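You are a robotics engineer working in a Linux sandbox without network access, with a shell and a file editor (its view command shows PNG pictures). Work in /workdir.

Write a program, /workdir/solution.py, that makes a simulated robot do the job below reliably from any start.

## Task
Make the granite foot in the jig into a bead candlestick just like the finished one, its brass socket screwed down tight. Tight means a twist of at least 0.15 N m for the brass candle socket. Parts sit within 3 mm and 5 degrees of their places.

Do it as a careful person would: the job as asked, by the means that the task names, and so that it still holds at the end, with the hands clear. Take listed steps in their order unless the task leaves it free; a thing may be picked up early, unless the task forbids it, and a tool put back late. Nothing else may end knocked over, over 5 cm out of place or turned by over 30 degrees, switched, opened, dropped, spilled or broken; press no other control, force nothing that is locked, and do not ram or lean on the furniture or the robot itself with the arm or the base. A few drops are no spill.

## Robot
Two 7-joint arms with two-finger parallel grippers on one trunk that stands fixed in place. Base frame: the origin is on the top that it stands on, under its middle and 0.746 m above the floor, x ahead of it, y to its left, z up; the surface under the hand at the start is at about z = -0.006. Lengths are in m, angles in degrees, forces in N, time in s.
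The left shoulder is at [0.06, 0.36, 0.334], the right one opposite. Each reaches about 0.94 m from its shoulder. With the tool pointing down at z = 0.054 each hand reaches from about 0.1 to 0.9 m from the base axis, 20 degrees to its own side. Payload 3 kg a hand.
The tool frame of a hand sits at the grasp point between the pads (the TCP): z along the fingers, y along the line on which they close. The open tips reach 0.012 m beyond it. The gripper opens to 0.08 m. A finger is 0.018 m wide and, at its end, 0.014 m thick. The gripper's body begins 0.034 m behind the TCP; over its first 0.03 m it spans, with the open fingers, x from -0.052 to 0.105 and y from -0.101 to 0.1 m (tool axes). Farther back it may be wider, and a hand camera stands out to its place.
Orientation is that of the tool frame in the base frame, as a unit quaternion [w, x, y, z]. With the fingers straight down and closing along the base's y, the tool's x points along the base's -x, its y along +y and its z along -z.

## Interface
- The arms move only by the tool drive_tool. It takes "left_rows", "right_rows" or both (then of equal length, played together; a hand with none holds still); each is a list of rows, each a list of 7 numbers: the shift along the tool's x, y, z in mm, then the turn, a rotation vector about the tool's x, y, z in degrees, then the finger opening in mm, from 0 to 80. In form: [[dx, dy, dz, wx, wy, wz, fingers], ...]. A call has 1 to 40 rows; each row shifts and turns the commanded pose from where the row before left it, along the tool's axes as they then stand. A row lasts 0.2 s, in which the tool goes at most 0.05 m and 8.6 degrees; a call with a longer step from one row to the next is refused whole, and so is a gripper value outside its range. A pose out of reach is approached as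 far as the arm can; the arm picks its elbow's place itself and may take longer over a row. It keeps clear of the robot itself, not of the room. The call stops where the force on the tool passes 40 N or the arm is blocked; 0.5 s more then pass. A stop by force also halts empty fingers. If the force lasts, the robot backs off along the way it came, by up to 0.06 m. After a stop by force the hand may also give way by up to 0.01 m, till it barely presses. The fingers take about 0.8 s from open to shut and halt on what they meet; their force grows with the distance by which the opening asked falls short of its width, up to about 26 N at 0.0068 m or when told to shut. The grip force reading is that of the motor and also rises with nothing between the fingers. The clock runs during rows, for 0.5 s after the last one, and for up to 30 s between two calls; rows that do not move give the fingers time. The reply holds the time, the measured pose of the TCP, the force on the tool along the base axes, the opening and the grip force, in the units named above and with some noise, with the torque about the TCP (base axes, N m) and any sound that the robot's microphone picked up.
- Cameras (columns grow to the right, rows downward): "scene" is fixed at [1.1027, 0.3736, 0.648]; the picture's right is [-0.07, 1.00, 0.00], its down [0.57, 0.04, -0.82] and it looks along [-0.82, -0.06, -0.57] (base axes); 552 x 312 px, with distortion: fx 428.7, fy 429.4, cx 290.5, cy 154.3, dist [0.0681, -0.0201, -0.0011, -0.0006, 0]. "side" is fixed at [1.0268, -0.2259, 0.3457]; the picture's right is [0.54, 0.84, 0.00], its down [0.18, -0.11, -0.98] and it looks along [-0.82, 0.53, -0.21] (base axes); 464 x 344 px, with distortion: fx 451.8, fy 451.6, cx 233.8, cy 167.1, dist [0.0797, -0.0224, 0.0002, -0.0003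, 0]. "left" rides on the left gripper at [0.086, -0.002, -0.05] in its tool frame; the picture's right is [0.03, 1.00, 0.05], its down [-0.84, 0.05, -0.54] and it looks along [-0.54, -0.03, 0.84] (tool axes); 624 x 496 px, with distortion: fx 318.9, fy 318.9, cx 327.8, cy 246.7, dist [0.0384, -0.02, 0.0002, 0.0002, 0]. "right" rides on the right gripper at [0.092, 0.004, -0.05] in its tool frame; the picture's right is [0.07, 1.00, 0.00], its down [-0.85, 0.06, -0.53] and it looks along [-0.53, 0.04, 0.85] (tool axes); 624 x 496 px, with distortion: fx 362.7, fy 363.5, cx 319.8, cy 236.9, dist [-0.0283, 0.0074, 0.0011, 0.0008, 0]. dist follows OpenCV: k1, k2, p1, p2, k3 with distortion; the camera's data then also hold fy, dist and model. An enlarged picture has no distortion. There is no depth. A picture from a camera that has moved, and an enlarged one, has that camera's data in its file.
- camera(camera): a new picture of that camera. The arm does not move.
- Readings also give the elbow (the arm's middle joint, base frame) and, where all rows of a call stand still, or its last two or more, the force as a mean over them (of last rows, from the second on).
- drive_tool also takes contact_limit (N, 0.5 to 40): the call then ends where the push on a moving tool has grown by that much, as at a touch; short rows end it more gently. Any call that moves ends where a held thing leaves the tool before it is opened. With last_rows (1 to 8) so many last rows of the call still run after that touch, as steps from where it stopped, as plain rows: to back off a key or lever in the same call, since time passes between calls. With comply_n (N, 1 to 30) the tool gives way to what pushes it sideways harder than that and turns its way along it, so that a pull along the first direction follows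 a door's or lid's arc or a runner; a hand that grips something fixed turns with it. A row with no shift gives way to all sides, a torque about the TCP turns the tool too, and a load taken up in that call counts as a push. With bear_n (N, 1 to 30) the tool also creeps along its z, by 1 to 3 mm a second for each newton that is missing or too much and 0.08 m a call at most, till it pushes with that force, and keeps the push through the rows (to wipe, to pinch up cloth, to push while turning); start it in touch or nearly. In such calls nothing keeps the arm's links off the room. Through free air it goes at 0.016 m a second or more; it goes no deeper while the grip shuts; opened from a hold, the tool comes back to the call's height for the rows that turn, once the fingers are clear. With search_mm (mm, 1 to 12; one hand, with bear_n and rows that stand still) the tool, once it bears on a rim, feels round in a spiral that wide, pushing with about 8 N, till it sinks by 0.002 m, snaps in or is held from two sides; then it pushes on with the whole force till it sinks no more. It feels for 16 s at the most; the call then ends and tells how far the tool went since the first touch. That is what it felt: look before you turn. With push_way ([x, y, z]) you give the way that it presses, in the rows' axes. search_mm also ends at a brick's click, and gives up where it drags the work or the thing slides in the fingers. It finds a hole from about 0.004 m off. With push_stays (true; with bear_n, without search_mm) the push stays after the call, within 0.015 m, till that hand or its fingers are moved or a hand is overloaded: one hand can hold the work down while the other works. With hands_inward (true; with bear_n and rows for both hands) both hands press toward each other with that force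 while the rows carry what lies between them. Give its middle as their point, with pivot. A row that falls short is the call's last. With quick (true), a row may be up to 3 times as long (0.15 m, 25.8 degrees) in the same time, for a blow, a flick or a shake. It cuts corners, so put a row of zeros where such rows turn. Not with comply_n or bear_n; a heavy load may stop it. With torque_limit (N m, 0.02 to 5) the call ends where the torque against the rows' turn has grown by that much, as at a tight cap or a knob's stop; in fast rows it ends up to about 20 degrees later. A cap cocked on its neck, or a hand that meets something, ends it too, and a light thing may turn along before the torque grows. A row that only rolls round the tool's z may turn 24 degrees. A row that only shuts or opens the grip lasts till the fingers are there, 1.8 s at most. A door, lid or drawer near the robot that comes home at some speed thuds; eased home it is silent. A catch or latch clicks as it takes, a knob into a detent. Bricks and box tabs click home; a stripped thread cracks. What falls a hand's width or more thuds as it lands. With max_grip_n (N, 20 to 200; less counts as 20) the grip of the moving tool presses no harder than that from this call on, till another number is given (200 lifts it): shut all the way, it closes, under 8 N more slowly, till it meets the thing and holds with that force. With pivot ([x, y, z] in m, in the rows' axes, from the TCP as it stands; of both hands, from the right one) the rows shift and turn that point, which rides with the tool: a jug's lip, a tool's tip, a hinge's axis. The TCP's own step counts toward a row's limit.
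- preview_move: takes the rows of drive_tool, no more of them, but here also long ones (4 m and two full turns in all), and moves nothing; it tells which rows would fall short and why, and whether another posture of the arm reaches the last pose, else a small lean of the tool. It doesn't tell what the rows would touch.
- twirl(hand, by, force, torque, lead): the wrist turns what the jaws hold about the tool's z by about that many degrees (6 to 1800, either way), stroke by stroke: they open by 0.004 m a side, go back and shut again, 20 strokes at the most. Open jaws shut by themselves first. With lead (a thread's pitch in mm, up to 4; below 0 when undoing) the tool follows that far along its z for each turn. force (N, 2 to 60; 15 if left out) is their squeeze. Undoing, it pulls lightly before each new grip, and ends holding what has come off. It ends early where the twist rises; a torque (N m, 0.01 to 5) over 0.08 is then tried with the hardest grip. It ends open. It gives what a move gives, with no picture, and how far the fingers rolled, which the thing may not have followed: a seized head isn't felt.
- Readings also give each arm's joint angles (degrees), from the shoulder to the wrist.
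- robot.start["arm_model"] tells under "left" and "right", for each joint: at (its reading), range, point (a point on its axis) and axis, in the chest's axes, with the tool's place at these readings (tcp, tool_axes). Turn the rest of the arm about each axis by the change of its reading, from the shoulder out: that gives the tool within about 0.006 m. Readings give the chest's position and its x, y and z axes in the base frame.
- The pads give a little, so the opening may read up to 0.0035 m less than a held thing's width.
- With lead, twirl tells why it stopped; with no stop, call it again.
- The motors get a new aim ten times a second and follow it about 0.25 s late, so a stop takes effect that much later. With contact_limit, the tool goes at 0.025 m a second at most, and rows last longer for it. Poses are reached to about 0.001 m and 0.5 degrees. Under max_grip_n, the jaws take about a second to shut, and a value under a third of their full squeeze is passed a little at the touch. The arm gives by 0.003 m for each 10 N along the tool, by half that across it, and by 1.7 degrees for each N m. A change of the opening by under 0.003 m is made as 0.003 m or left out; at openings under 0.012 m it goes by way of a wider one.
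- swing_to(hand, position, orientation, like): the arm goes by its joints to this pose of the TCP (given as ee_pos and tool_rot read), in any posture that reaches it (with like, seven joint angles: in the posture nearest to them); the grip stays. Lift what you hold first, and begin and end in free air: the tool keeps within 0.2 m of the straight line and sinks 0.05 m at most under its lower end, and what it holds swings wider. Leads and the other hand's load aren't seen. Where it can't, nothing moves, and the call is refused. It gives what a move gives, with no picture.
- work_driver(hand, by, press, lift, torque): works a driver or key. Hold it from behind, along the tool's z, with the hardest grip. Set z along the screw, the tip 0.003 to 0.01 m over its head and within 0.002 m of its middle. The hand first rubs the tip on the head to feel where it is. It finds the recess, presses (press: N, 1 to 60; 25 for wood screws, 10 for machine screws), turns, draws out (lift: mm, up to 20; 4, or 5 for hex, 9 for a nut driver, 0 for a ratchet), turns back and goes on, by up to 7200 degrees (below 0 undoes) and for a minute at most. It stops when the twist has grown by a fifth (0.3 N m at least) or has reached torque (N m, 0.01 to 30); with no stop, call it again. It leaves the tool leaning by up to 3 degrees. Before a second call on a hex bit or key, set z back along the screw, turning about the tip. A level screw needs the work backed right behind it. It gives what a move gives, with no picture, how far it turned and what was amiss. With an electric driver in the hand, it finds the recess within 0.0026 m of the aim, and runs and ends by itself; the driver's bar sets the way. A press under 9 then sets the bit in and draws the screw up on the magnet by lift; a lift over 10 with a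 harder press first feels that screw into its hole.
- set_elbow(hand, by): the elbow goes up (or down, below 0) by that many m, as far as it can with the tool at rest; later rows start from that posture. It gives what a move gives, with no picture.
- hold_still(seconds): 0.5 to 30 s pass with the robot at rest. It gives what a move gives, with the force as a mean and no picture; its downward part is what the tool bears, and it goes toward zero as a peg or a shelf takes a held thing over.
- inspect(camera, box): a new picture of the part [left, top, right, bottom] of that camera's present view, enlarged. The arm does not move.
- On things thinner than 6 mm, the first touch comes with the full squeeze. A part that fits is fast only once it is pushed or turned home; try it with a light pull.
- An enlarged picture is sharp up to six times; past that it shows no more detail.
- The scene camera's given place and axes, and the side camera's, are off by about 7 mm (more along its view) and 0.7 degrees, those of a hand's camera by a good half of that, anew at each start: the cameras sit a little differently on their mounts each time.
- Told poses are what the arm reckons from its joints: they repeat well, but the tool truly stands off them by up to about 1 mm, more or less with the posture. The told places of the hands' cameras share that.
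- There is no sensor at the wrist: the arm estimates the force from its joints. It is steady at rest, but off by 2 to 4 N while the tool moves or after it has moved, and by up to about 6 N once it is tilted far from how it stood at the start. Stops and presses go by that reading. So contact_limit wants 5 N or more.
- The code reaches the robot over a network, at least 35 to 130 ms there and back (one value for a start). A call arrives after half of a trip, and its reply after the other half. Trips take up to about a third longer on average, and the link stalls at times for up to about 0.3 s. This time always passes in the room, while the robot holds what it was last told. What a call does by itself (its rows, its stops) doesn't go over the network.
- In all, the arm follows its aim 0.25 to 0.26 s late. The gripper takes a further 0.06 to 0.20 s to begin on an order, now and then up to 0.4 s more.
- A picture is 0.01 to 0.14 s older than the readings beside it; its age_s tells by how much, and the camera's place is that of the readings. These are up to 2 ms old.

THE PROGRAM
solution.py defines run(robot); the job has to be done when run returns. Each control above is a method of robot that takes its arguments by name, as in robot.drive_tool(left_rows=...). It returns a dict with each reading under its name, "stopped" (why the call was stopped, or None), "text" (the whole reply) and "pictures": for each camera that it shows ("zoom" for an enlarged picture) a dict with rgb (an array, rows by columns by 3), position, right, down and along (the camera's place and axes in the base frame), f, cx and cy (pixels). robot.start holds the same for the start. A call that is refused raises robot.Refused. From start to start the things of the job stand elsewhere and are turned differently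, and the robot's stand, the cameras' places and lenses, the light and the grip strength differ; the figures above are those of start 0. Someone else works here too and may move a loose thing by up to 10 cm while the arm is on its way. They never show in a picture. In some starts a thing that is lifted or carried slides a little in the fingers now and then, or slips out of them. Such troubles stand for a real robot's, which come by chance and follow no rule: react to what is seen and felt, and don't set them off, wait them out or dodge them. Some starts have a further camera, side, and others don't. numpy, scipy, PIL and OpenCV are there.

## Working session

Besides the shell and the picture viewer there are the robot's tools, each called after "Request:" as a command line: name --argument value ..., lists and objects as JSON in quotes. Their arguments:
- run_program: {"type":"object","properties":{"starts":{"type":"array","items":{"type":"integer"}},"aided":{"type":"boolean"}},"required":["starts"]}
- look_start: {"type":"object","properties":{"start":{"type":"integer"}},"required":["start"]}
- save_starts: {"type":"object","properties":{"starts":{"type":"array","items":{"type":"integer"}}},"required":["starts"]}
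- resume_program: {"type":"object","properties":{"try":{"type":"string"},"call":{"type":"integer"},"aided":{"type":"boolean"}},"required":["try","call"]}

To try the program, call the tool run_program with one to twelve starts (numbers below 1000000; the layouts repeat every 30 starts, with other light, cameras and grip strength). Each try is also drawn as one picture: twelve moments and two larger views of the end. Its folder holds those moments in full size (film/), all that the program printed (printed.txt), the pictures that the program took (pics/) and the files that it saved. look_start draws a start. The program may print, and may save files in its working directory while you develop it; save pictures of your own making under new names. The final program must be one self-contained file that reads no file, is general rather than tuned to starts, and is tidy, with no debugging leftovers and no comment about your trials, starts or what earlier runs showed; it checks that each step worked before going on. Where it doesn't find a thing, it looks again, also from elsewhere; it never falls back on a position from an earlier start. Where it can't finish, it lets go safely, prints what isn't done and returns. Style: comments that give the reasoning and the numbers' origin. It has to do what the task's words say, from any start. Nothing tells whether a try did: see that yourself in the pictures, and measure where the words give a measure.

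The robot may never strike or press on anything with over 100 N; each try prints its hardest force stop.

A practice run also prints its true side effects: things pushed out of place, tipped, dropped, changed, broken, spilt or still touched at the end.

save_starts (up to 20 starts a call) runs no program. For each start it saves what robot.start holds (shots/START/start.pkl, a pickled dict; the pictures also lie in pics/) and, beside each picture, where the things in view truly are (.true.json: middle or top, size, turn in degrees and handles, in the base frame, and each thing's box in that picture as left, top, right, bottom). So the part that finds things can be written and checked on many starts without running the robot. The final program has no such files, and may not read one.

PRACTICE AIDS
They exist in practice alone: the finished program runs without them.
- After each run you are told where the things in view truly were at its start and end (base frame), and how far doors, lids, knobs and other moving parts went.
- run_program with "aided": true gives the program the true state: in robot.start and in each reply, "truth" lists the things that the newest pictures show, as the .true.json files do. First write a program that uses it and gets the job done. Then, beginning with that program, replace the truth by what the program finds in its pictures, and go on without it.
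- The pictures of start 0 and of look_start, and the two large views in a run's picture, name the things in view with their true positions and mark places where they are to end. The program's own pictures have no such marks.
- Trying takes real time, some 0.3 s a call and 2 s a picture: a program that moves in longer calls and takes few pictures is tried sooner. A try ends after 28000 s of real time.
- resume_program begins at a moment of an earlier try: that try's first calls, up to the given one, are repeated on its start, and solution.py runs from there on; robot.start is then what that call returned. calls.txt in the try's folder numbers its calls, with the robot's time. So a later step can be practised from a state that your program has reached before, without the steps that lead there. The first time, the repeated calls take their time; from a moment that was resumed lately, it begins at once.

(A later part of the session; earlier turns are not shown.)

```bash
cd /workdir && wc -l src/*.py && cat src/60_job.py
```

```text
    72 src/00_head.py
   308 src/10_arm.py
   196 src/20_vision.py
   223 src/30_shapes.py
   156 src/35_find.py
   297 src/40_rig.py
   315 src/50_bench.py
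   418 src/60_job.py
  1985 total


# ---------------------------------------------------------------------------
# The job
# ---------------------------------------------------------------------------

PAD_MIDDLE = np.array([0.001, 0, 0.0045])   # in the tool frame; a part held here stays in the camera's view
GRIP_SHARE = {"blue": 0.7, "pan": 0.9, "socket": 0.7}   # height of the widest place, if not half way
GRIP_TILTS = (48, 40, 24, 12, 0, -12, -24)  # from 40 on the rod passes the hand; a little further out the table is near
FINGER_ROOM = 0.012     # opening beyond a part's width
HOVER = 0.065           # over a grip: clear of all loose things, with the part in the camera's view
SOCKET_SINKS = 4 * MM   # over the rod's tip, before its thread bites
STEPS = 24              # at most, for one part; with no setback it takes two or three
OFFERS = 5              # to the rod at most, in one grip
PITCH = 0.8             # mm, an M5 thread
TIGHT = (0.25, 0.18)    # N m, wanted and least: over the 0.15 asked by more than the reading's error


def width_of(held):
    return held.height if abs(held.axis[1]) > 0.7 else 2 * held.radius


def tool_with(held):
    """Balls round the hand as it lets go of this part."""
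    return hand_balls(width_of(held) + FINGER_ROOM)


def rotation_for(axis, goal, yaw):
    """The tool rotation with this yaw that turns an axis in its frame to goal (up, or along the yaw)."""
    tilt = np.degrees(np.arctan2(axis[0], -axis[2]) + np.arctan2(goal @ heading(yaw), goal[2]))
    rotation = tool_rotation(yaw, tilt)
    return Rotation.align_vectors(goal, rotation @ axis)[0].as_matrix() @ rotation


class Builder:
    def __init__(self, robot):
        self.rig = Rig(robot)
        self.bench = Bench(self.rig)
        self.held = None        # the part in the hand, in its tool frame
        self.gripped_with = None    # the tool's rotation when it was picked up
        self.stops = 0          # how often it has stopped on the rod's tip
        self.way_up = {}        # -1 for a bead that the sample has upside down

    @property
    def hand(self):
        return self.bench.hand

    def release(self):
        self.held = None
        self.rig.fingers(self.hand, self.rig.width(self.hand) + FINGER_ROOM)

    # Picking up

    def grip_option(self, body, rooms, yaw, tilt, slant, higher):
        """The way down to a part with this turn of the hand, or None if the pads would not hold it.
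        A way that slants gets under the mast's bracket, and a higher grip over the jig's plate."""
        rotation = tool_rotation(yaw, tilt)
        across = abs(body.axis @ rotation[:, 1])
        by_ends = across > 0.98
        widest = body.at(0.5 if by_ends else GRIP_SHARE.get(body.name, 0.5))
        position = widest - rotation @ PAD_MIDDLE
        tips = np.abs(rotation[2]) @ [0.009, 0, 0.012]
        position[2] = max(position[2], self.bench.level_at(body.middle) + tips + 1.5 * MM) + higher
        if (across < 0.2 or by_ends) and position[2] - tips < widest[2] - 2.5 * MM:
            return Option(rooms[int(by_ends)], line(position + HOVER * (UP + slant * heading(yaw)), position, rotation),
                          1.5 * abs(slant) + 500 * higher + 5 * min(across, 1 - across))

    def grip_options(self, body, clutter):
        """Ways to grip a lying or standing part. Each is priced with the way onto the rod that it allows;
        one that allows none only serves to fetch the part to a better place."""
        lie = np.degrees(np.arctan2(body.axis[1], body.axis[0]))
        for hand in HANDS:
            rooms = [self.bench.room(hand, np.vstack([hand_balls(width + FINGER_ROOM), [*PAD_MIDDLE, 0.01]]),
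                                     body.name, clutter) for width in (2 * body.radius, body.height)]
            # In a crowd only a narrow range of grips is clear, so more are tried round the roomiest ones.
            grips = grid_points(lie + np.arange(0, 360, 15), GRIP_TILTS, (0, -0.8, 0.8), (0, 4 * MM))
            tried = []
            for spread in (1, 0.7, 0.5, 0.3):
                for grip in grips:
                    if option := self.grip_option(body, rooms, *grip):
                        tried.append((option.room.hand_gap(option.poses), grip, option))
                tried.sort(key=lambda entry: -entry[0])
                grips = np.array([grip for _, grip, _ in tried[:30] * 5]).reshape(-1, 4)
                grips = np.clip(grips + spread * self.rig.rng.normal(0, [8, 8, 0.4, 2 * MM], grips.shape),
                                [-np.inf, -28, -1.2, 0], [np.inf, 52, 1.2, 8 * MM])
                grips[:, 1] = np.round(grips[:, 1] / 4) * 4
            onward = {}
            for gap, _, option in tried:
                if gap < 0:
                    break
                held = self.as_gripped(body, *option.poses[-1])
                key = round(np.degrees(np.arctan2(*held.axis[::2])) / 4), held.axis[1]
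                if key not in onward:
                    ways = [] if held.axis[1] else self.rod_options(hand, held, 30)
                    onward[key] = next(self.rig.workable(ways, afresh=True), None)
                direct = onward[key] is not None
                yield replace(option, cost=option.cost + (onward[key].cost if direct else 10), detail=direct)

    @staticmethod
    def as_gripped(body, position, rotation):
        """A part in the tool frame once the pads have centred and squared it.
        A bead that is the same both ways has its top at whichever end is handier."""
        held = body.within(position, rotation)
        axis = unit(held.axis * ([0, 1, 0] if abs(held.axis[1]) > 0.7 else [1, 0, 1]))
        flip = held.name in SAME_BOTH_WAYS and axis @ [0.2, 0, -1] < 0
        return replace(held, middle=held.middle * [1, 0, 1], axis=-axis if flip else axis)

    def pick(self, name):
        """Take a part from the table. Returns whether it is held so that it can go onto the rod."""
        rig, bench = self.rig, self.bench
        body = bench.find(name)
        for _ in range(3):
            try:
                option = bench.go(self.grip_options(body, bench.clutter), f"grip the {name} part")
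            except Setback:
                # What looked like clutter may be mere shade, or the part lies far out; the touch will tell.
                bench.patches.append((body.middle, 0.2))
                option = bench.go(self.grip_options(body, NO_BALLS), f"grip the {name} part")
            width = width_of(self.as_gripped(body, *option.poses[-1]))
            rig.fingers(self.hand, width + FINGER_ROOM)
            planned, (body, found) = body, bench.confirm(self.hand, body)
            if found < SEEN:
                raise Setback(f"the {name} part is no longer where it was seen")
            bench.loose[name] = body
            if apart(body.middle, planned.middle) < 5 * MM and abs(body.axis @ planned.axis) > 0.99:
                break
        else:
            raise Setback(f"the {name} part does not keep still")
        off = at_height(body.middle - planned.middle, 0)
        (hover, _), (position, rotation) = option.poses[0], option.poses[-1]
        rig.move(self.hand, hover + off, rotation)
        if rig.feel(self.hand, position + off, rotation) > 3 * MM:
            raise Setback(f"the hand touched something on its way down to the {name} part")
        rig.fingers(self.hand, 0)
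        shut = rig.width(self.hand)
        if abs(shut + 1.5 * MM - width) > 3.5 * MM:     # the pads give a little
            rig.fingers(self.hand, width + FINGER_ROOM)
            raise Setback(f"the fingers shut to {shut / MM:.0f} mm, which is not the {name} part's width")
        self.held, self.gripped_with, self.stops = self.as_gripped(body, *rig.pose(self.hand)), rotation, 0
        bench.leave()
        return option.detail

    def look_at_held(self):
        """Parts shift and tip between the pads, so the camera is asked how the part sits now."""
        pose = self.rig.pose(self.hand)
        body = self.held.moved(*pose)
        view = self.rig.close_up(self.hand, body.middle, max(body.radius, body.height / 2) + 0.016)
        pivot = body.at(GRIP_SHARE.get(body.name, 0.5))
        guesses = [replace(body, middle=body.middle - pivot).moved(pivot, turn(pose[1][:, 1], tip))
                   for tip in range(-40, 41, 8)]
        shifts = grid_points(range(-2, 3), range(-16, 17), range(-12, 13, 6)) * MM @ view.axes

        def evidence(fit):
            """A ball's outline fits at any tip; only the true one also accounts for the rim of the bore."""
            edges = view.shows(fit[0].outline(view)[0]).sum()
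            return fit[1] * np.sqrt(edges) * (1 - angle_between(fit[0].axis, body.axis) / 200)

        seen, found = max((locate([view], [guess], MM, shifts, 2, shift=(2, 2, 2), lean=4, grow=0.006)
                           for guess in guesses), key=evidence)
        if found < SEEN:
            raise Setback(f"the {body.name} part is not seen clearly in the hand")
        self.held = seen.within(*pose)

    # Putting down

    def free_spots(self):
        """The roomiest places that are surely on the table: those between things that stand on it."""
        bench = self.bench
        blocks = bench.blocks(self.held.name) + TRUNK_BLOCKS + BASE_PLATES
        things = [block.middle[:2] for block in blocks] + [bench.loose[self.held.name].middle[:2]]
        spots = at_height(bench.middle, bench.table) + grid_points(*[np.arange(-0.3, 0.31, 0.03)] * 2, [0])
        spots = spots[Delaunay(things).find_simplex(spots[:, :2]) >= 0]
        balls = np.column_stack([spots, np.zeros(len(spots))])
        room = np.min([block.gap(balls) - 0.4 * min(block.top, 0.2) for block in blocks], 0)
        return [spot for _, spot in well_apart(zip(room, spots), 0.06)[:5]]

    def put_down(self, turn_over=False):
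        """Set the part on a free place: as it was picked up or, to turn it over, a quarter turn on."""
        rig, bench = self.rig, self.bench
        self.look_at_held()
        held, lay = self.held, bench.loose[self.held.name]
        room = bench.room(self.hand, tool_with(held), held.name)
        if turn_over:
            rotations = [rotation_for(held.axis, side * heading(yaw), yaw) for yaw in range(0, 360, 30) for side in (-1, 1)]
        elif abs(lay.axis[2]) > 0.95:
            rotations = [rotation_for(held.axis, lay.axis, yaw) for yaw in range(0, 360, 30)]
        else:
            rotations = [turn(UP, yaw) @ self.gripped_with for yaw in range(0, 360, 30)]
        options = []
        for (rank, spot), rotation in itertools.product(enumerate(self.free_spots()), rotations):
            standing = abs(rotation[2] @ held.axis) > 0.95
            position = spot + (held.height / 2 if standing else held.radius) * UP - rotation @ held.middle
            lowest = (room.tool[:, :3] @ rotation[2] - room.tool[:, 3]).min() + position[2]
            if lowest > bench.table - 2 * MM:
                options.append(Option(room, line(position + HOVER * UP, position, rotation), rank / 2))
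        position, rotation = bench.go(options, f"put the {held.name} part down").poses[-1]
        if rig.feel(self.hand, position - MM * UP, rotation) > 6 * MM:
            raise Setback(f"something is in the way where the {held.name} part was to be put down")
        bench.loose[held.name] = held.moved(*rig.pose(self.hand))
        self.release()
        bench.leave()

    # Threading

    def seated(self, name):
        """A part as it will sit on the rod; the socket as it sits before it is screwed down."""
        bench = self.bench
        body = Body(name, SHAPES[name], None, self.way_up.get(name, 1) * UP, bench.scale)
        bottom = bench.post.at(0)[2] + COLLAR.height * bench.scale + sum(below.height for below in bench.stack)
        if name == "socket":
            bottom = bench.post.at(1)[2] - SOCKET_SINKS
        body.middle = at_height(bench.post.middle, bottom + body.height / 2)
        return body

    def onto_tip(self, held, yaw):
        """The tool pose that stands the held part upright with its bore's mouth on the rod's tip."""
        axis = self.way_up.get(held.name, 1) * held.axis
        rotation = rotation_for(axis, UP, yaw)
        return self.bench.post.at(1) - rotation @ (held.middle - axis * held.height / 2), rotation

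    def way_down(self, held, pose):
        """How far the part can be lowered from the tip: to its seat, or till the rod nears the hand."""
        tip = self.bench.post.at(1)
        balls = carried(pose_frames([pose]), tool_with(held))[0]
        over = balls[apart(balls, tip) < balls[:, 3] + THREAD.radius + 2.5 * MM]
        seat = self.seated(held.name)
        return min([tip[2] - seat.middle[2] + seat.height / 2, *(over[:, 2] - over[:, 3] - tip[2] - 4 * MM)])

    def rod_options(self, hand, held, yaw_step=15):
        """Ways onto the rod: two poses from which the camera sees its tip past the part, then over it and down."""
        bench = self.bench
        room = bench.room(hand, tool_with(held), held.name)
        room.blocks = [block for block in room.blocks if block.radius != THREAD.radius]     # way_down minds the rod
        tip, seat, options = bench.post.at(1), self.seated(held.name), []
        for yaw in range(0, 360, yaw_step):
            position, rotation = self.onto_tip(held, yaw)
            depth = self.way_down(held, (position, rotation))
            tilt = np.degrees(np.arctan2(rotation[2, 0], -rotation[2, 2]))
            # Lines of sight 8 to 34 degrees off the fingers' direction are in the picture and pass the part.
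            # Within 60 degrees of the vertical they also pass the pan's rim.
            sight = np.clip(tilt, 8, 34)
            if abs(tilt - sight) <= 60:
                ahead = self.rig.mounted[hand].eye + turn([0, 1, 0], -sight) @ [0, 0, 0.15]
                looks = [tip - rotation @ (ahead + [0, side * 0.025, 0]) for side in (-1, 1)]
                over = position + 0.02 * UP
                poses = [(place, rotation) for place in (*looks, at_height(looks[1], max(looks[1][2], over[2])))]
                fall = tip[2] - depth - (seat.middle[2] - seat.height / 2)
                options.append(Option(room, poses + line(over, position - depth * UP, rotation),
                                      70 * fall + abs(tilt - 25) / 60, yaw))
        return options

    def put_on_rod(self):
        rig, bench, hand, name = self.rig, self.bench, self.hand, self.held.name
        option = bench.go(self.rod_options(hand, self.held), f"put the {name} part on the rod")
        # The foot has play in its jig and the arm's error changes with its posture,
        # so the tip is sighted anew by the hand that is about to use it.
        thread = Body("thread", TIP, bench.post.at(1 - TIP.height / POST.height / 2), UP, bench.scale)
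        views = [rig.close_up(hand, thread.middle, 0.012)]
        rig.move(hand, *option.poses[1])
        views.append(rig.close_up(hand, thread.middle, 0.012))
        thread, found = locate(views, [thread], 0.4 * MM, shifts_within(0.4 * MM, 4 * MM, 1.6 * MM), 8, shift=(3, 3, 1), grow=0.02)
        if found < SEEN:
            raise Setback("the rod's tip is not seen clearly")
        off = thread.at(1) - bench.post.at(1)

        self.look_at_held()
        position, rotation = self.onto_tip(self.held, option.detail)
        if angle_between(rotation[:, 2], option.poses[0][1][:, 2]) > 8:
            raise Setback(f"the {name} part has tipped in the fingers")
        depth = self.way_down(self.held, (position, rotation))
        # One picture tells a part's distance less well than its direction. So after
        # a stop on the bore's rim, the next aims lie a little nearer and a little further.
        position += off + (0, -1.5, 1.5)[self.stops % 3] * MM * heading(option.detail)
        rig.move(hand, *option.poses[2])
        rig.move(hand, position + 0.015 * UP, rotation)
        bench.way_out.insert(0, at_height(position, thread.middle[2] + 0.07))   # over a socket on the rod
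        rig.move(hand, position + 0.004 * UP, rotation, speed=0.02)
        sunk = depth + MM - rig.feel(hand, position - (depth + MM) * UP, rotation)
        if sunk < min(depth - 2.7 * MM, 6 * MM):
            self.stops += 1
            raise Setback(f"the {name} part stopped {sunk / MM:.1f} mm past the rod's tip")
        self.release()
        bench.leave()
        rig.move(hand, at_height(option.poses[1][0], rig.pose(hand)[0][2]), rotation)

    def is_seated(self, name, hands):
        """Whether these hands' cameras see a part on its seat; a bead more or less would be 20 mm."""
        seat = self.seated(name)
        views = [self.rig.close_up(hand, seat.middle, seat.radius + 0.018) for hand in hands]
        body, found = locate(views, [seat], MM, shifts_within(MM, 2 * MM, 5 * MM), lean=2)
        needed = SEEN if colour_match(views, body) > RIGHT_COLOUR else SURE     # a glint can hide the colour
        return found > needed and np.linalg.norm(body.middle - seat.middle) < 7 * MM

    def add(self, name):
        """Get one part onto the rod, going on from wherever a setback leaves it."""
        bench, seat = self.bench, self.seated(name)
        offers = 0      # how often it has been taken to the rod since it last lay on the table
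        for _ in range(STEPS):
            try:
                bench.leave()
                if self.held is None:
                    if offers and self.is_seated(name, bench.from_two_sides(seat.middle, 0.24)):
                        break
                    offers = 0 if self.pick(name) else OFFERS
                elif offers == OFFERS:      # this grip will not do
                    self.put_down(turn_over=self.upside_down(name))
                    offers = 0
                else:
                    offers += 1
                    self.put_on_rod()
                    if self.is_seated(name, [self.hand]):
                        break
            except Slipped:
                print(f"The {name} part slipped out of the fingers.")
                self.held = None
                self.rig.fingers(self.hand, 0.04)
            except Setback as setback:
                print(f"Setback: {setback}.")
        else:
            raise Setback(f"the {name} part would not go on")
        del bench.loose[name]
        bench.stack.append(seat)

    def upside_down(self, name):
        return name not in SAME_BOTH_WAYS and self.way_up.get(name, 1) * self.bench.loose[name].axis[2] < -0.95

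    # Screwing down

    def screw_options(self, grip, opening):
        """Ways to swing the hand round the rod's axis, in strokes as long as the room allows.
        Close to a shoulder the hand cannot stand upright, so there it has to lean."""
        for hand in HANDS:
            room = self.bench.room(hand, hand_balls(opening))
            for yaw, tilt, stroke in itertools.product(range(0, 360, 15), range(-60, 61, 15), (150, 105, 75, 45)):
                poses = line(grip + 0.05 * UP, grip, tool_rotation(yaw, tilt))
                poses += [(grip, tool_rotation(yaw - turned, tilt)) for turned in range(15, stroke + 1, 15)]
                yield Option(room, poses, 300 / stroke + abs(tilt) / 20, stroke)

    def screw_down(self):
        rig, bench = self.rig, self.bench
        pan, socket = bench.stack[-2:]
        lowest = pan.at(0)[2] + PAN_FLOOR * bench.scale
        opening, grip = 2 * socket.radius + 8 * MM, socket.at(1) - 7 * MM * UP
        option = bench.go(self.screw_options(grip, opening), "screw the socket down")
        hand, stroke, rotation = self.hand, option.detail, option.poses[0][1]
        rig.fingers(hand, opening, NO_LIMIT)
        views = [rig.close_up(hand, socket.middle, 0.03)]
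        seen, found = locate(views, [socket], MM, shifts_within(MM, 4 * MM), shift=(3, 3, 0.5), lean=3, grow=0.005)
        if found < SEEN:
            raise Setback("the socket is not seen on the rod")
        grip = at_height(seen.at(0.1), grip[2])     # a socket that leans is set upright by the grip
        rig.move(hand, grip + 0.025 * UP, rotation)
        if rig.feel(hand, grip, rotation) > 3 * MM:
            raise Setback("the fingers touched the socket on their way down")
        turned, tight = 0, 0
        while tight < 2:    # the first stop may come a little early, so it has to be felt twice
            if turned > 13 * 360:
                raise Setback("the socket turns without getting tight")
            # It is down after 5 to 8 turns. From then on it is the pads that slip, so less is asked of them.
            torque = float(np.interp(turned, (8 * 360, 11 * 360), TIGHT))
            stopped = rig.call("twirl", hand=hand, by=stroke, torque=torque, lead=PITCH)
            tight = tight + 1 if stopped and "torque asked" in stopped else 0
            turned += stroke
            sunk = min(stroke / 360 * PITCH * MM, socket.at(0)[2] - lowest)
            socket.middle, grip = socket.middle - sunk * UP, grip - sunk * UP
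            rig.roll_to(hand, grip, rotation)
        bench.leave()

    def check_whole(self, beads):
        """Read the new candlestick the way the sample was read, and see that the socket is down on the pan."""
        bench = self.bench
        pan, socket = bench.stack[-2:]
        crown = Body("crown", CROWN, pan.at(0) + CROWN.height * bench.scale / 2 * UP, UP, bench.scale)
        if [bead.name for bead in bench.read_candlestick(crown, bench.plate().top)] != [bead.name for bead in beads]:
            raise Setback("the beads do not look like the sample's")
        socket = replace(socket, middle=crown.at(1) - socket.height / 2 * UP)
        views = [self.rig.close_up(hand, crown.middle, 0.04) for hand in bench.from_two_sides(crown.middle, 0.24)]
        seen, found = locate(views, [socket], MM, shifts_within(MM, 2 * MM, 6 * MM), lean=3)
        if found < SEEN or np.linalg.norm(seen.middle - socket.middle) > 3 * MM or angle_between(seen.axis, UP) > 5:
            raise Setback("the socket is not seen down on the pan")

    def finish(self):
        """Let go safely and take both hands clear."""
        for step in (self.bench.leave, lambda: self.held and self.put_down(), *(partial(self.bench.rest, h) for h in HANDS)):
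            with contextlib.suppress(Setback, Slipped):
                step()


def persist(step, *arguments):
    """Try a step up to five times."""
    for _ in range(4):
        try:
            return step(*arguments)
        except Setback as setback:
            print(f"Trying again, because {setback}.")
    return step(*arguments)


def run(robot):
    builder = Builder(robot)
    bench = builder.bench
    undone = ["the beads", "pan", "socket", "tightening"]
    try:
        bench.find_candlesticks(bench.check_cameras())
        persist(bench.measure_foot)
        beads = persist(bench.read_candlestick, bench.sample, bench.table)
        builder.way_up = {bead.name: bead.axis[2] for bead in beads}
        undone[:1] = [bead.name for bead in beads]
        while len(undone) > 1:
            builder.add(undone[0])
            undone.pop(0)
        persist(builder.screw_down)
        undone = ["the final check"]
        persist(builder.check_whole, beads)
        print("The candlestick is built and its socket is tight.")
    except Setback as setback:
        print(f"Stopped because {setback}. Not done: {', '.join(undone)}.")
    builder.finish()
```

```bash
cd /workdir && cat src/00_head.py src/10_arm.py
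```

```text
"""Build a bead candlestick like the finished sample and screw its socket down."""

import contextlib
import heapq
import itertools
from dataclasses import dataclass, replace
from functools import cache, partial

import cv2
import numpy as np
from scipy import ndimage
from scipy.optimize import least_squares
from scipy.spatial import Delaunay
from scipy.spatial.transform import Rotation

MM = 0.001
UP = np.array([0.0, 0.0, 1.0])
HANDS = ("left", "right")


class Setback(Exception):
    """A step did not work; the message says what was seen or felt."""


class Slipped(Exception):
    """The part in the hand has left the fingers."""


def unit(v):
    v = np.asarray(v, float)
    return v / (np.linalg.norm(v, axis=-1, keepdims=True) + 1e-12)


def apart(a, b):
    """Distance seen from above."""
    return np.linalg.norm(np.asarray(a)[..., :2] - np.asarray(b)[..., :2], axis=-1)


def at_height(point, z):
    return np.array([point[0], point[1], z], float)


def heading(yaw):
    return np.array([np.cos(np.radians(yaw)), np.sin(np.radians(yaw)), 0.0])


def turn(axis, degrees):
    """Rotation matrix about an axis."""
    return Rotation.from_rotvec(unit(axis) * np.radians(degrees)).as_matrix()


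def angle_between(a, b):
    return np.degrees(np.arccos(np.clip(unit(a) @ unit(b), -1, 1)))


def frame_about(axis):
    """Some right-handed frame whose third column is the axis."""
    axis = unit(axis)
    first = unit(np.cross([0, 1, 0] if abs(axis[2]) > 0.7 else UP, axis))
    return np.column_stack([first, np.cross(axis, first), axis])


def grid_points(*ranges):
    return np.stack(np.meshgrid(*ranges, indexing="ij"), -1).reshape(-1, len(ranges))


def tool_rotation(yaw, tilt):
    """Fingers down, turned by yaw about the vertical, then tilted about their
    closing line. A positive tilt lifts the camera; at 33 degrees it looks straight down."""
    return turn(UP, yaw) @ np.diag([-1.0, 1.0, -1.0]) @ turn([0, 1, 0], tilt)




# ---------------------------------------------------------------------------
# The arms: kinematics, clearance and free ways
# ---------------------------------------------------------------------------
# The robot's own moves ignore the room, so the program works out postures and ways itself.

SHOULDER = {"left": np.array([0.06, 0.36, 0.334]), "right": np.array([0.06, -0.36, 0.334])}
# The axes in arm_model are those of a Franka Panda. These are its modified Denavit-Hartenberg
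# rows (a, d, alpha), ending at the TCP, and the way from readings to its angles.
LINKS = [(0, 0, 0), (0, 0, -90), (0, 0.316, 90), (0.0825, 0, 90),
         (-0.0825, 0.384, -90), (0, 0, 90), (0.088, 0.207, 90)]
JOINT_SIGN = {"left": np.array([-1, 1, -1, -1, -1, -1, -1]), "right": np.array([1, 1, 1, -1, 1, -1, 1])}
JOINT_ZERO = np.array([0, 0, 0, 0, 0, 180, 180])
JOINT_LOW = np.array([-164, -99, -164, 6, -164, -33, -209])
JOINT_HIGH = np.array([164, 99, 164, 174, 164, 179, 119])


def link_frames(hand, joints):
    """The seven links' 4 x 4 frames for each posture; the last is the tool's."""
    angles = np.radians(np.atleast_2d(joints) * JOINT_SIGN[hand] + JOINT_ZERO)
    frame, frames = np.eye(4), []
    frame[:3, 3] = SHOULDER[hand]
    for (a, d, alpha), angle in zip(LINKS, angles.T):
        ca, sa, c, s = np.cos(np.radians(alpha)), np.sin(np.radians(alpha)), np.cos(angle), np.sin(angle)
        step = np.tile([[0, 0, 0, a], [0, 0, -sa, -sa * d], [0, 0, ca, ca * d], [0, 0, 0, 1]], (len(c), 1, 1))
        step[:, :3, 0] = np.column_stack([c, s * ca, s * sa])
        step[:, :3, 1] = np.column_stack([-s, c * ca, c * sa])
        frame = frame @ step
        frames.append(frame)
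    return np.stack(frames, 1)


def joint_room(joints):
    """Degrees left to the nearest end of a joint's range."""
    return np.minimum(joints - JOINT_LOW, JOINT_HIGH - joints).min(-1)


def postures_for(hand, position, rotation):
    """The postures that reach a pose, in closed form, for every third degree of the last joint."""
    q7 = np.radians(np.arange(JOINT_LOW[6], JOINT_HIGH[6], 3.0) * JOINT_SIGN[hand][6] + 180)[:, None]
    x6 = rotation[:, 0] * np.cos(q7) - rotation[:, 1] * np.sin(q7)
    y6 = -rotation[:, 2]
    wrist = position + 0.207 * y6 - 0.088 * x6 - SHOULDER[hand]
    upper, fore = np.hypot(0.316, 0.0825), np.hypot(0.384, 0.0825)

    def dot(a, b):
        return (a * b).sum(1, keepdims=True)

    found = []
    with np.errstate(invalid="ignore"):
        # The distance from shoulder to wrist sets the elbow's angle ...
        q4 = (np.arccos((upper ** 2 + fore ** 2 - dot(wrist, wrist)) / (2 * upper * fore))
              + np.arctan2(0.316, 0.0825) + np.arctan2(0.384, 0.0825) - 2 * np.pi)
        across = 0.0825 * np.cos(q4) + 0.316 * np.sin(q4) - 0.0825
        along = 0.316 * np.cos(q4) - 0.0825 * np.sin(q4) + 0.384
        a, b = dot(wrist, x6), dot(wrist, y6)
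        # ... and the forearm and the shoulder each have two ways to fit that triangle.
        for bend, flip in itertools.product((1, -1), repeat=2):
            q6 = (np.arctan2(a, b) + bend * np.arccos(along / np.hypot(a, b)) + 0.5) % (2 * np.pi) - 0.5
            z5, x5 = x6 * np.sin(q6) + y6 * np.cos(q6), x6 * np.cos(q6) - y6 * np.sin(q6)
            x4 = (wrist - along * z5) / across
            q5 = np.arctan2(-dot(x5, np.cross(x4, z5)), dot(x5, x4))
            x3, z3 = x4 * np.cos(q4) - z5 * np.sin(q4), x4 * np.sin(q4) + z5 * np.cos(q4)
            q1, q2 = np.arctan2(flip * z3[:, 1:2], flip * z3[:, :1]), flip * np.arccos(z3[:, 2:])
            z2 = np.hstack([-np.sin(q1), np.cos(q1), 0 * q1])
            q3 = np.arctan2(dot(x3, z2), dot(x3, np.cross(z2, z3)))
            found.append(np.hstack([q1, q2, q3, q4, q5, q6, q7]))
        joints = (np.degrees(np.concatenate(found)) - JOINT_ZERO) * JOINT_SIGN[hand]
        return joints[joint_room(joints) > 3]


def jacobians(frames):
    """Tool motion per joint motion; a radian counts like a quarter of a metre."""
    axes, origins = frames[..., :3, 2], frames[..., :3, 3]
    return np.concatenate([np.cross(axes, origins[:, -1:] - origins), 0.25 * axes], 2).transpose(0, 2, 1)


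def follow(hand, joints, poses):
    """Postures (start, pose, joint) when rows lead each start through the poses, and which starts
    get through. Rows move the joints as little as they can, so the same is done here."""
    joints, track = np.atleast_2d(joints), []
    through = np.ones(len(joints), bool)
    for position, rotation in poses:
        before = joints
        for _ in range(3):
            frames = link_frames(hand, joints)
            twist = Rotation.from_matrix(rotation @ frames[:, 6, :3, :3].transpose(0, 2, 1)).as_rotvec()
            miss = np.hstack([position - frames[:, 6, :3, 3], 0.25 * twist])[..., None]
            slopes = jacobians(frames)
            back = slopes.transpose(0, 2, 1)
            change = back @ np.linalg.solve(slopes @ back + 1e-5 * np.eye(6), miss)
            joints = joints + JOINT_SIGN[hand] * np.degrees(change[..., 0])
        through &= (np.abs(miss).max((1, 2)) < MM) & (np.abs(joints - before).max(1) < 30) & (joint_room(joints) > 2)
        track.append(joints)
    return np.stack(track, 1), through


def ball_row(first, last, radius, count):
    return [(*point, radius) for point in np.linspace(first, last, count)]


# Balls (x, y, z, radius) that wrap links 1 to 6 in their own frames. The left arm mirrors the right.
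LINK_BALLS = {"right": [np.array(balls) for balls in (
    [(0, -0.075, 0, 0.06), (0, -0.03, 0, 0.06), (0, -0.03, -0.07, 0.06)],
    [(0, 0, 0.075, 0.06), (0, -0.06, 0.035, 0.06), (0, -0.12, 0, 0.06), (0, -0.17, 0, 0.06)],
    [(0, 0, -0.1, 0.06), (0.02, 0.01, -0.05, 0.055), (0.08, 0.06, 0, 0.055), (0.08, 0.02, 0, 0.055)],
    [(0, 0, 0.06, 0.055), (0, 0, 0.02, 0.055), (-0.06, 0.05, 0.01, 0.055), (-0.08, 0.095, 0, 0.06)],
    [(0, 0, -0.22, 0.06), (0, 0.05, -0.18, 0.05), *ball_row((0, 0.08, -0.14), (0, 0.095, -0.05), 0.033, 4),
     (0, 0.07, 0, 0.06)],
    [(0, 0, 0.025, 0.056), (0.04, 0.01, 0.02, 0.054), (0.085, -0.01, 0, 0.052), (0.085, 0.04, 0, 0.054)])]}
LINK_BALLS["left"] = [balls * ([1, 1, -1, 1] if i % 2 else [1, -1, 1, 1])
                      for i, balls in enumerate(LINK_BALLS["right"])]


def hand_balls(opening):
    """Balls that wrap the hand in the tool frame. The edges that come nearest the work get small ones."""
    balls = ball_row((0, 0, -0.115), (0, 0, -0.15), 0.05, 2)                        # flange
    balls += ball_row((0, -0.062, -0.122), (0, 0.062, -0.122), 0.03, 2)             # its buttons
    balls += ball_row((0.03, 0, -0.1), (0.08, 0, -0.083), 0.007, 7) + [(0.1, 0, -0.071, 0.024)]     # camera
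    balls += [(-0.036, 0, -0.065, 0.018)]                                           # box on the other side
    for z in (-0.05, -0.08):
        balls += ball_row((-0.048, -0.016, z), (-0.048, 0.016, z), 0.006, 4)
        balls += ball_row((0, -0.083, z - 0.004), (0, 0.083, z - 0.004), 0.021, 9)  # body
    for side in (-1, 1):
        balls += ball_row((side * 0.0135, -0.096, -0.0395), (side * 0.0135, 0.096, -0.0395), 0.006, 17)
        y = side * opening / 2
        balls += ball_row((0, y + side * 0.007, -0.002), (0, y + side * 0.016, -0.028), 0.0105, 4)
        balls += ball_row((-0.003, y + side * 0.007, 0.005), (0.003, y + side * 0.007, 0.005), 0.008, 2)
    return np.array(balls)


def carried(frames, balls):
    """Balls given in a moving frame, placed for each of its poses."""
    centres = balls[:, :3] @ frames[:, :3, :3].transpose(0, 2, 1) + frames[:, None, :3, 3]
    return np.dstack([centres, np.broadcast_to(balls[:, 3], centres.shape[:2])])


def pose_frames(poses):
    frames = np.tile(np.eye(4), (len(poses), 1, 1))
    frames[:, :3, 3], frames[:, :3, :3] = zip(*poses)
    return frames


@dataclass
class Block:
    """An upright obstacle: a rectangle grown by a radius, between two heights."""
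    middle: np.ndarray
    top: float
    radius: float = 0.0
    half: tuple = (0.0, 0.0)
    yaw: float = 0.0
    bottom: float = -1.0

    def corners(self):
        ways = np.array([heading(yaw) for yaw in range(15, 360, 30)])
        ring = (np.sign(ways) * [*self.half, 0] + ways * self.radius) @ turn(UP, self.yaw).T
        return np.vstack([ring + at_height(self.middle, z) for z in (max(self.bottom, -0.005), self.top)])

    def gap(self, balls):
        plan = np.abs((balls[..., :2] - self.middle[:2]) @ turn(UP, self.yaw)[:2, :2]) - self.half
        side = np.linalg.norm(np.maximum(plan, 0), axis=-1) + np.minimum(plan.max(-1), 0) - self.radius
        above = np.maximum(balls[..., 2] - self.top, self.bottom - balls[..., 2])
        outside = np.hypot(np.maximum(side, 0), np.maximum(above, 0))
        return outside + np.minimum(np.maximum(side, above), 0) - balls[..., 3]


# The trunk, measured in pictures: the mast's drum and bracket, each arm's pedestal and column ...
TRUNK_BLOCKS = [Block(np.zeros(2), 0.045, 0.056), Block(np.zeros(2), 0.09, 0.04),
                Block(np.array([-0.017, 0]), 0.122, 0.028, (0.066, 0), bottom=0.075)]
for _shoulder in SHOULDER.values():
    TRUNK_BLOCKS += [Block(_shoulder - [0.04, 0, 0], 0.05, 0.075, (0.04, 0.015)),
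                     Block(_shoulder - [0.025, 0, 0], 0.11, 0.062, (0.025, 0)), Block(_shoulder, 0.3, 0.058)]
# ... and the mast's pole, which leans back, with the head on top.
TRUNK_BALLS = np.array(ball_row((-0.003, 0, 0.12), (-0.11, 0, 0.73), 0.023, 28) + [(-0.1, 0, 0.88, 0.17)])
BASE_PLATES = [Block(shoulder - [0.032, 0, 0], 0.004, half=(0.13, 0.105)) for shoulder in SHOULDER.values()]
OWN_GAP = 0.012         # swings that come nearer than about this to the robot itself may be refused
ELBOW_DOUBT = 0.012     # a swing ends some degrees from the posture asked for, so links get extra room


def ball_gap(balls, others):
    """Least gap between two sets of balls, per pose."""
    a, b = balls[..., :3], others[..., :3]
    squares = (a * a).sum(-1)[..., None] + (b * b).sum(-1)[..., None, :] - 2 * a @ np.swapaxes(b, -1, -2)
    return (np.sqrt(np.abs(squares)) - balls[..., 3:] - others[..., None, :, 3]).min((-1, -2))


@dataclass
class Surroundings:
    """What one arm has to keep clear of."""
    hand: str
    tool: np.ndarray        # balls round the hand and what it holds
    blocks: list            # things on the table
    balls: np.ndarray       # the mast's pole, the other arm and unknown things
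    table: float
    patches: list           # middle and radius of the places where the arm may come low

    UNSEEN_HEIGHT = 0.31    # beyond them stand things as tall as a leaflet stand
    LOOSE_HEIGHT = 0.042    # loose things may be anywhere, so swings pass over all of them

    def _gap(self, balls, doubt=0.0, own_gap=OWN_GAP):
        inside = [radius - apart(balls, middle) for middle, radius in self.patches]
        gaps = np.max([balls[..., 2] - self.UNSEEN_HEIGHT, *inside], 0) - balls[..., 3]
        for blocks, extra in ((self.blocks, doubt), (TRUNK_BLOCKS, own_gap)):
            for block in blocks:
                near = balls[..., 2] - balls[..., 3] < block.top + 0.06
                if near.any():
                    gaps[near] = np.minimum(gaps[near], block.gap(balls[near]) - extra)
        return np.minimum(np.minimum(gaps.min(1), ball_gap(balls, self.balls) - own_gap), 0.045)

    def hand_gap(self, poses, own_gap=MM):
        """Clearance of the hand alone. The table is left out: the fingers work just over it."""
        return self._gap(carried(pose_frames(poses), self.tool), own_gap=own_gap).min()

    def link_gap(self, joints):
        """Clearance of the links, and of hand and wrist from their own shoulder."""
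        frames = link_frames(self.hand, joints)
        links = [carried(frames[:, i], balls) for i, balls in enumerate(LINK_BALLS[self.hand])]
        hand = carried(frames[:, 6], self.tool[self.tool[:, 3] > 0.01])
        moving = np.hstack(links[2:])
        own = np.minimum(ball_gap(np.hstack([links[4][:, 2:], links[5], hand]), np.hstack(links[:2])) - OWN_GAP,
                         ball_gap(hand[:, 4:], links[4][:, :4]) + 0.01)
        return np.min([self._gap(moving, ELBOW_DOUBT), own,
                       (moving[..., 2] - moving[..., 3]).min(1) - self.table - self.LOOSE_HEIGHT], 0)

    def gap(self, joints):
        """Clearance of the whole arm on its way."""
        hand = carried(link_frames(self.hand, joints)[:, 6], self.tool)
        lowest = (hand[..., 2] - hand[..., 3]).min(1)
        return np.min([self.link_gap(joints), self._gap(hand), lowest - self.table - self.LOOSE_HEIGHT], 0)


JOINT_WEIGHT = np.array([1, 1, 1, 1, 0.7, 0.7, 0.4])   # roughly how far each joint throws the hand
ALIKE = 20              # postures nearer than this are much the same
DRAWN_IN = (-72, 0, 150, 0, 102)    # joints 2 to 6 with the hand 0.17 m from the shoulder's axis
TRAVEL_GAP = 0.025


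def joint_distance(a, b):
    return np.linalg.norm((a - b) * JOINT_WEIGHT, axis=-1)


def ordinary_postures(rng, count):
    """Random ones with the elbow up and the fingers about down. Swings to odd postures often go astray."""
    joints = rng.uniform([-150, -60, -25, 70, -40, -40, -180], [150, 30, 25, 160, 40, 40, 90], (count, 7))
    joints[:, 5] += 170 - joints[:, 1] - joints[:, 3]
    return joints[joint_room(joints) > 12]


def find_way(room, start, goal, shunned, rng):
    """Postures joined by free straight lines in joint space (RRT-Connect, then shortcuts)."""
    ends = np.array([start, goal])
    end_gaps = room.gap(ends)

    def free_part(first, last):
        line = np.linspace(first, last, int(joint_distance(first, last) / 3) + 2)
        # Near an end that is tight itself, the way only has to be about as clear as that end.
        away = joint_distance(line[:, None], ends)
        needed = np.minimum((end_gaps - 2 * MM + 0.4 * MM * np.maximum(away - 10, 0)).min(1), TRAVEL_GAP)
        for posture in shunned:
            needed[joint_distance(line, posture) < min(ALIKE, 0.7 * joint_distance(ends, posture).min())] = np.inf
        for at in range(1, len(line), 24):
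            blocked = np.flatnonzero(room.gap(line[at:at + 24]) < needed[at:at + 24])
            if len(blocked):
                return line[max(at + blocked[0] - 2, 0)], False
        return last, True

    def grow(tree, target):
        branch = min(tree, key=lambda way: joint_distance(way[-1], target))
        reached, arrived = free_part(branch[-1], target)
        tree.append(branch + [reached])
        return reached, arrived

    trees = [[[start]], [[goal]]]
    joined = grow(trees[0], goal)[1]
    for attempt in range(300):
        if joined:
            break
        side = attempt % 2
        targets, node = ordinary_postures(rng, 24), trees[side][rng.integers(len(trees[side]))][-1]
        if attempt % 3 == 1:        # some joints change, from a posture that is already reached
            targets = node + (targets - node) * rng.random(targets.shape) * (rng.random(targets.shape) < 0.6)
        elif attempt % 3 == 2:      # the arm is drawn in, as it has to be to pass the mast
            targets[:, :6] = [node[0], *DRAWN_IN]
        reached, _ = grow(trees[side], targets[room.gap(targets).argmax()])
        joined = grow(trees[1 - side], reached)[1]
    if not joined:
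        raise Setback(f"there is no free way for the {room.hand} arm")
    way = trees[0][-1] + trees[1][-1][-2::-1]
    for _ in range(3):
        points = [point for a, b in zip(way, way[1:]) for point in np.linspace(a, b, 3, endpoint=False)] + way[-1:]
        way = [points.pop()]
        while points:
            index = next((i for i in range(len(points) - 1) if free_part(way[-1], points[i])[1]), len(points) - 1)
            way.append(points[index])
            del points[index:]
    return way[::-1]


def short_legs(hand, way):
    """The ends of a way's legs, halved where they bow or dip much: there swing_to would pick a way of its own."""
    for first, last in zip(way, way[1:]):
        path = link_frames(hand, np.linspace(first, last, 9))[:, 6, :3, 3]
        if (np.abs(last - first).max() > 100 or path[:, 2].min() < path[[0, -1], 2].min() - 0.02
                or np.linalg.norm(path - np.linspace(path[0], path[-1], 9), axis=1).max() > 0.1):
            yield from short_legs(hand, [first, (first + last) / 2, last])
        else:
            yield last
```

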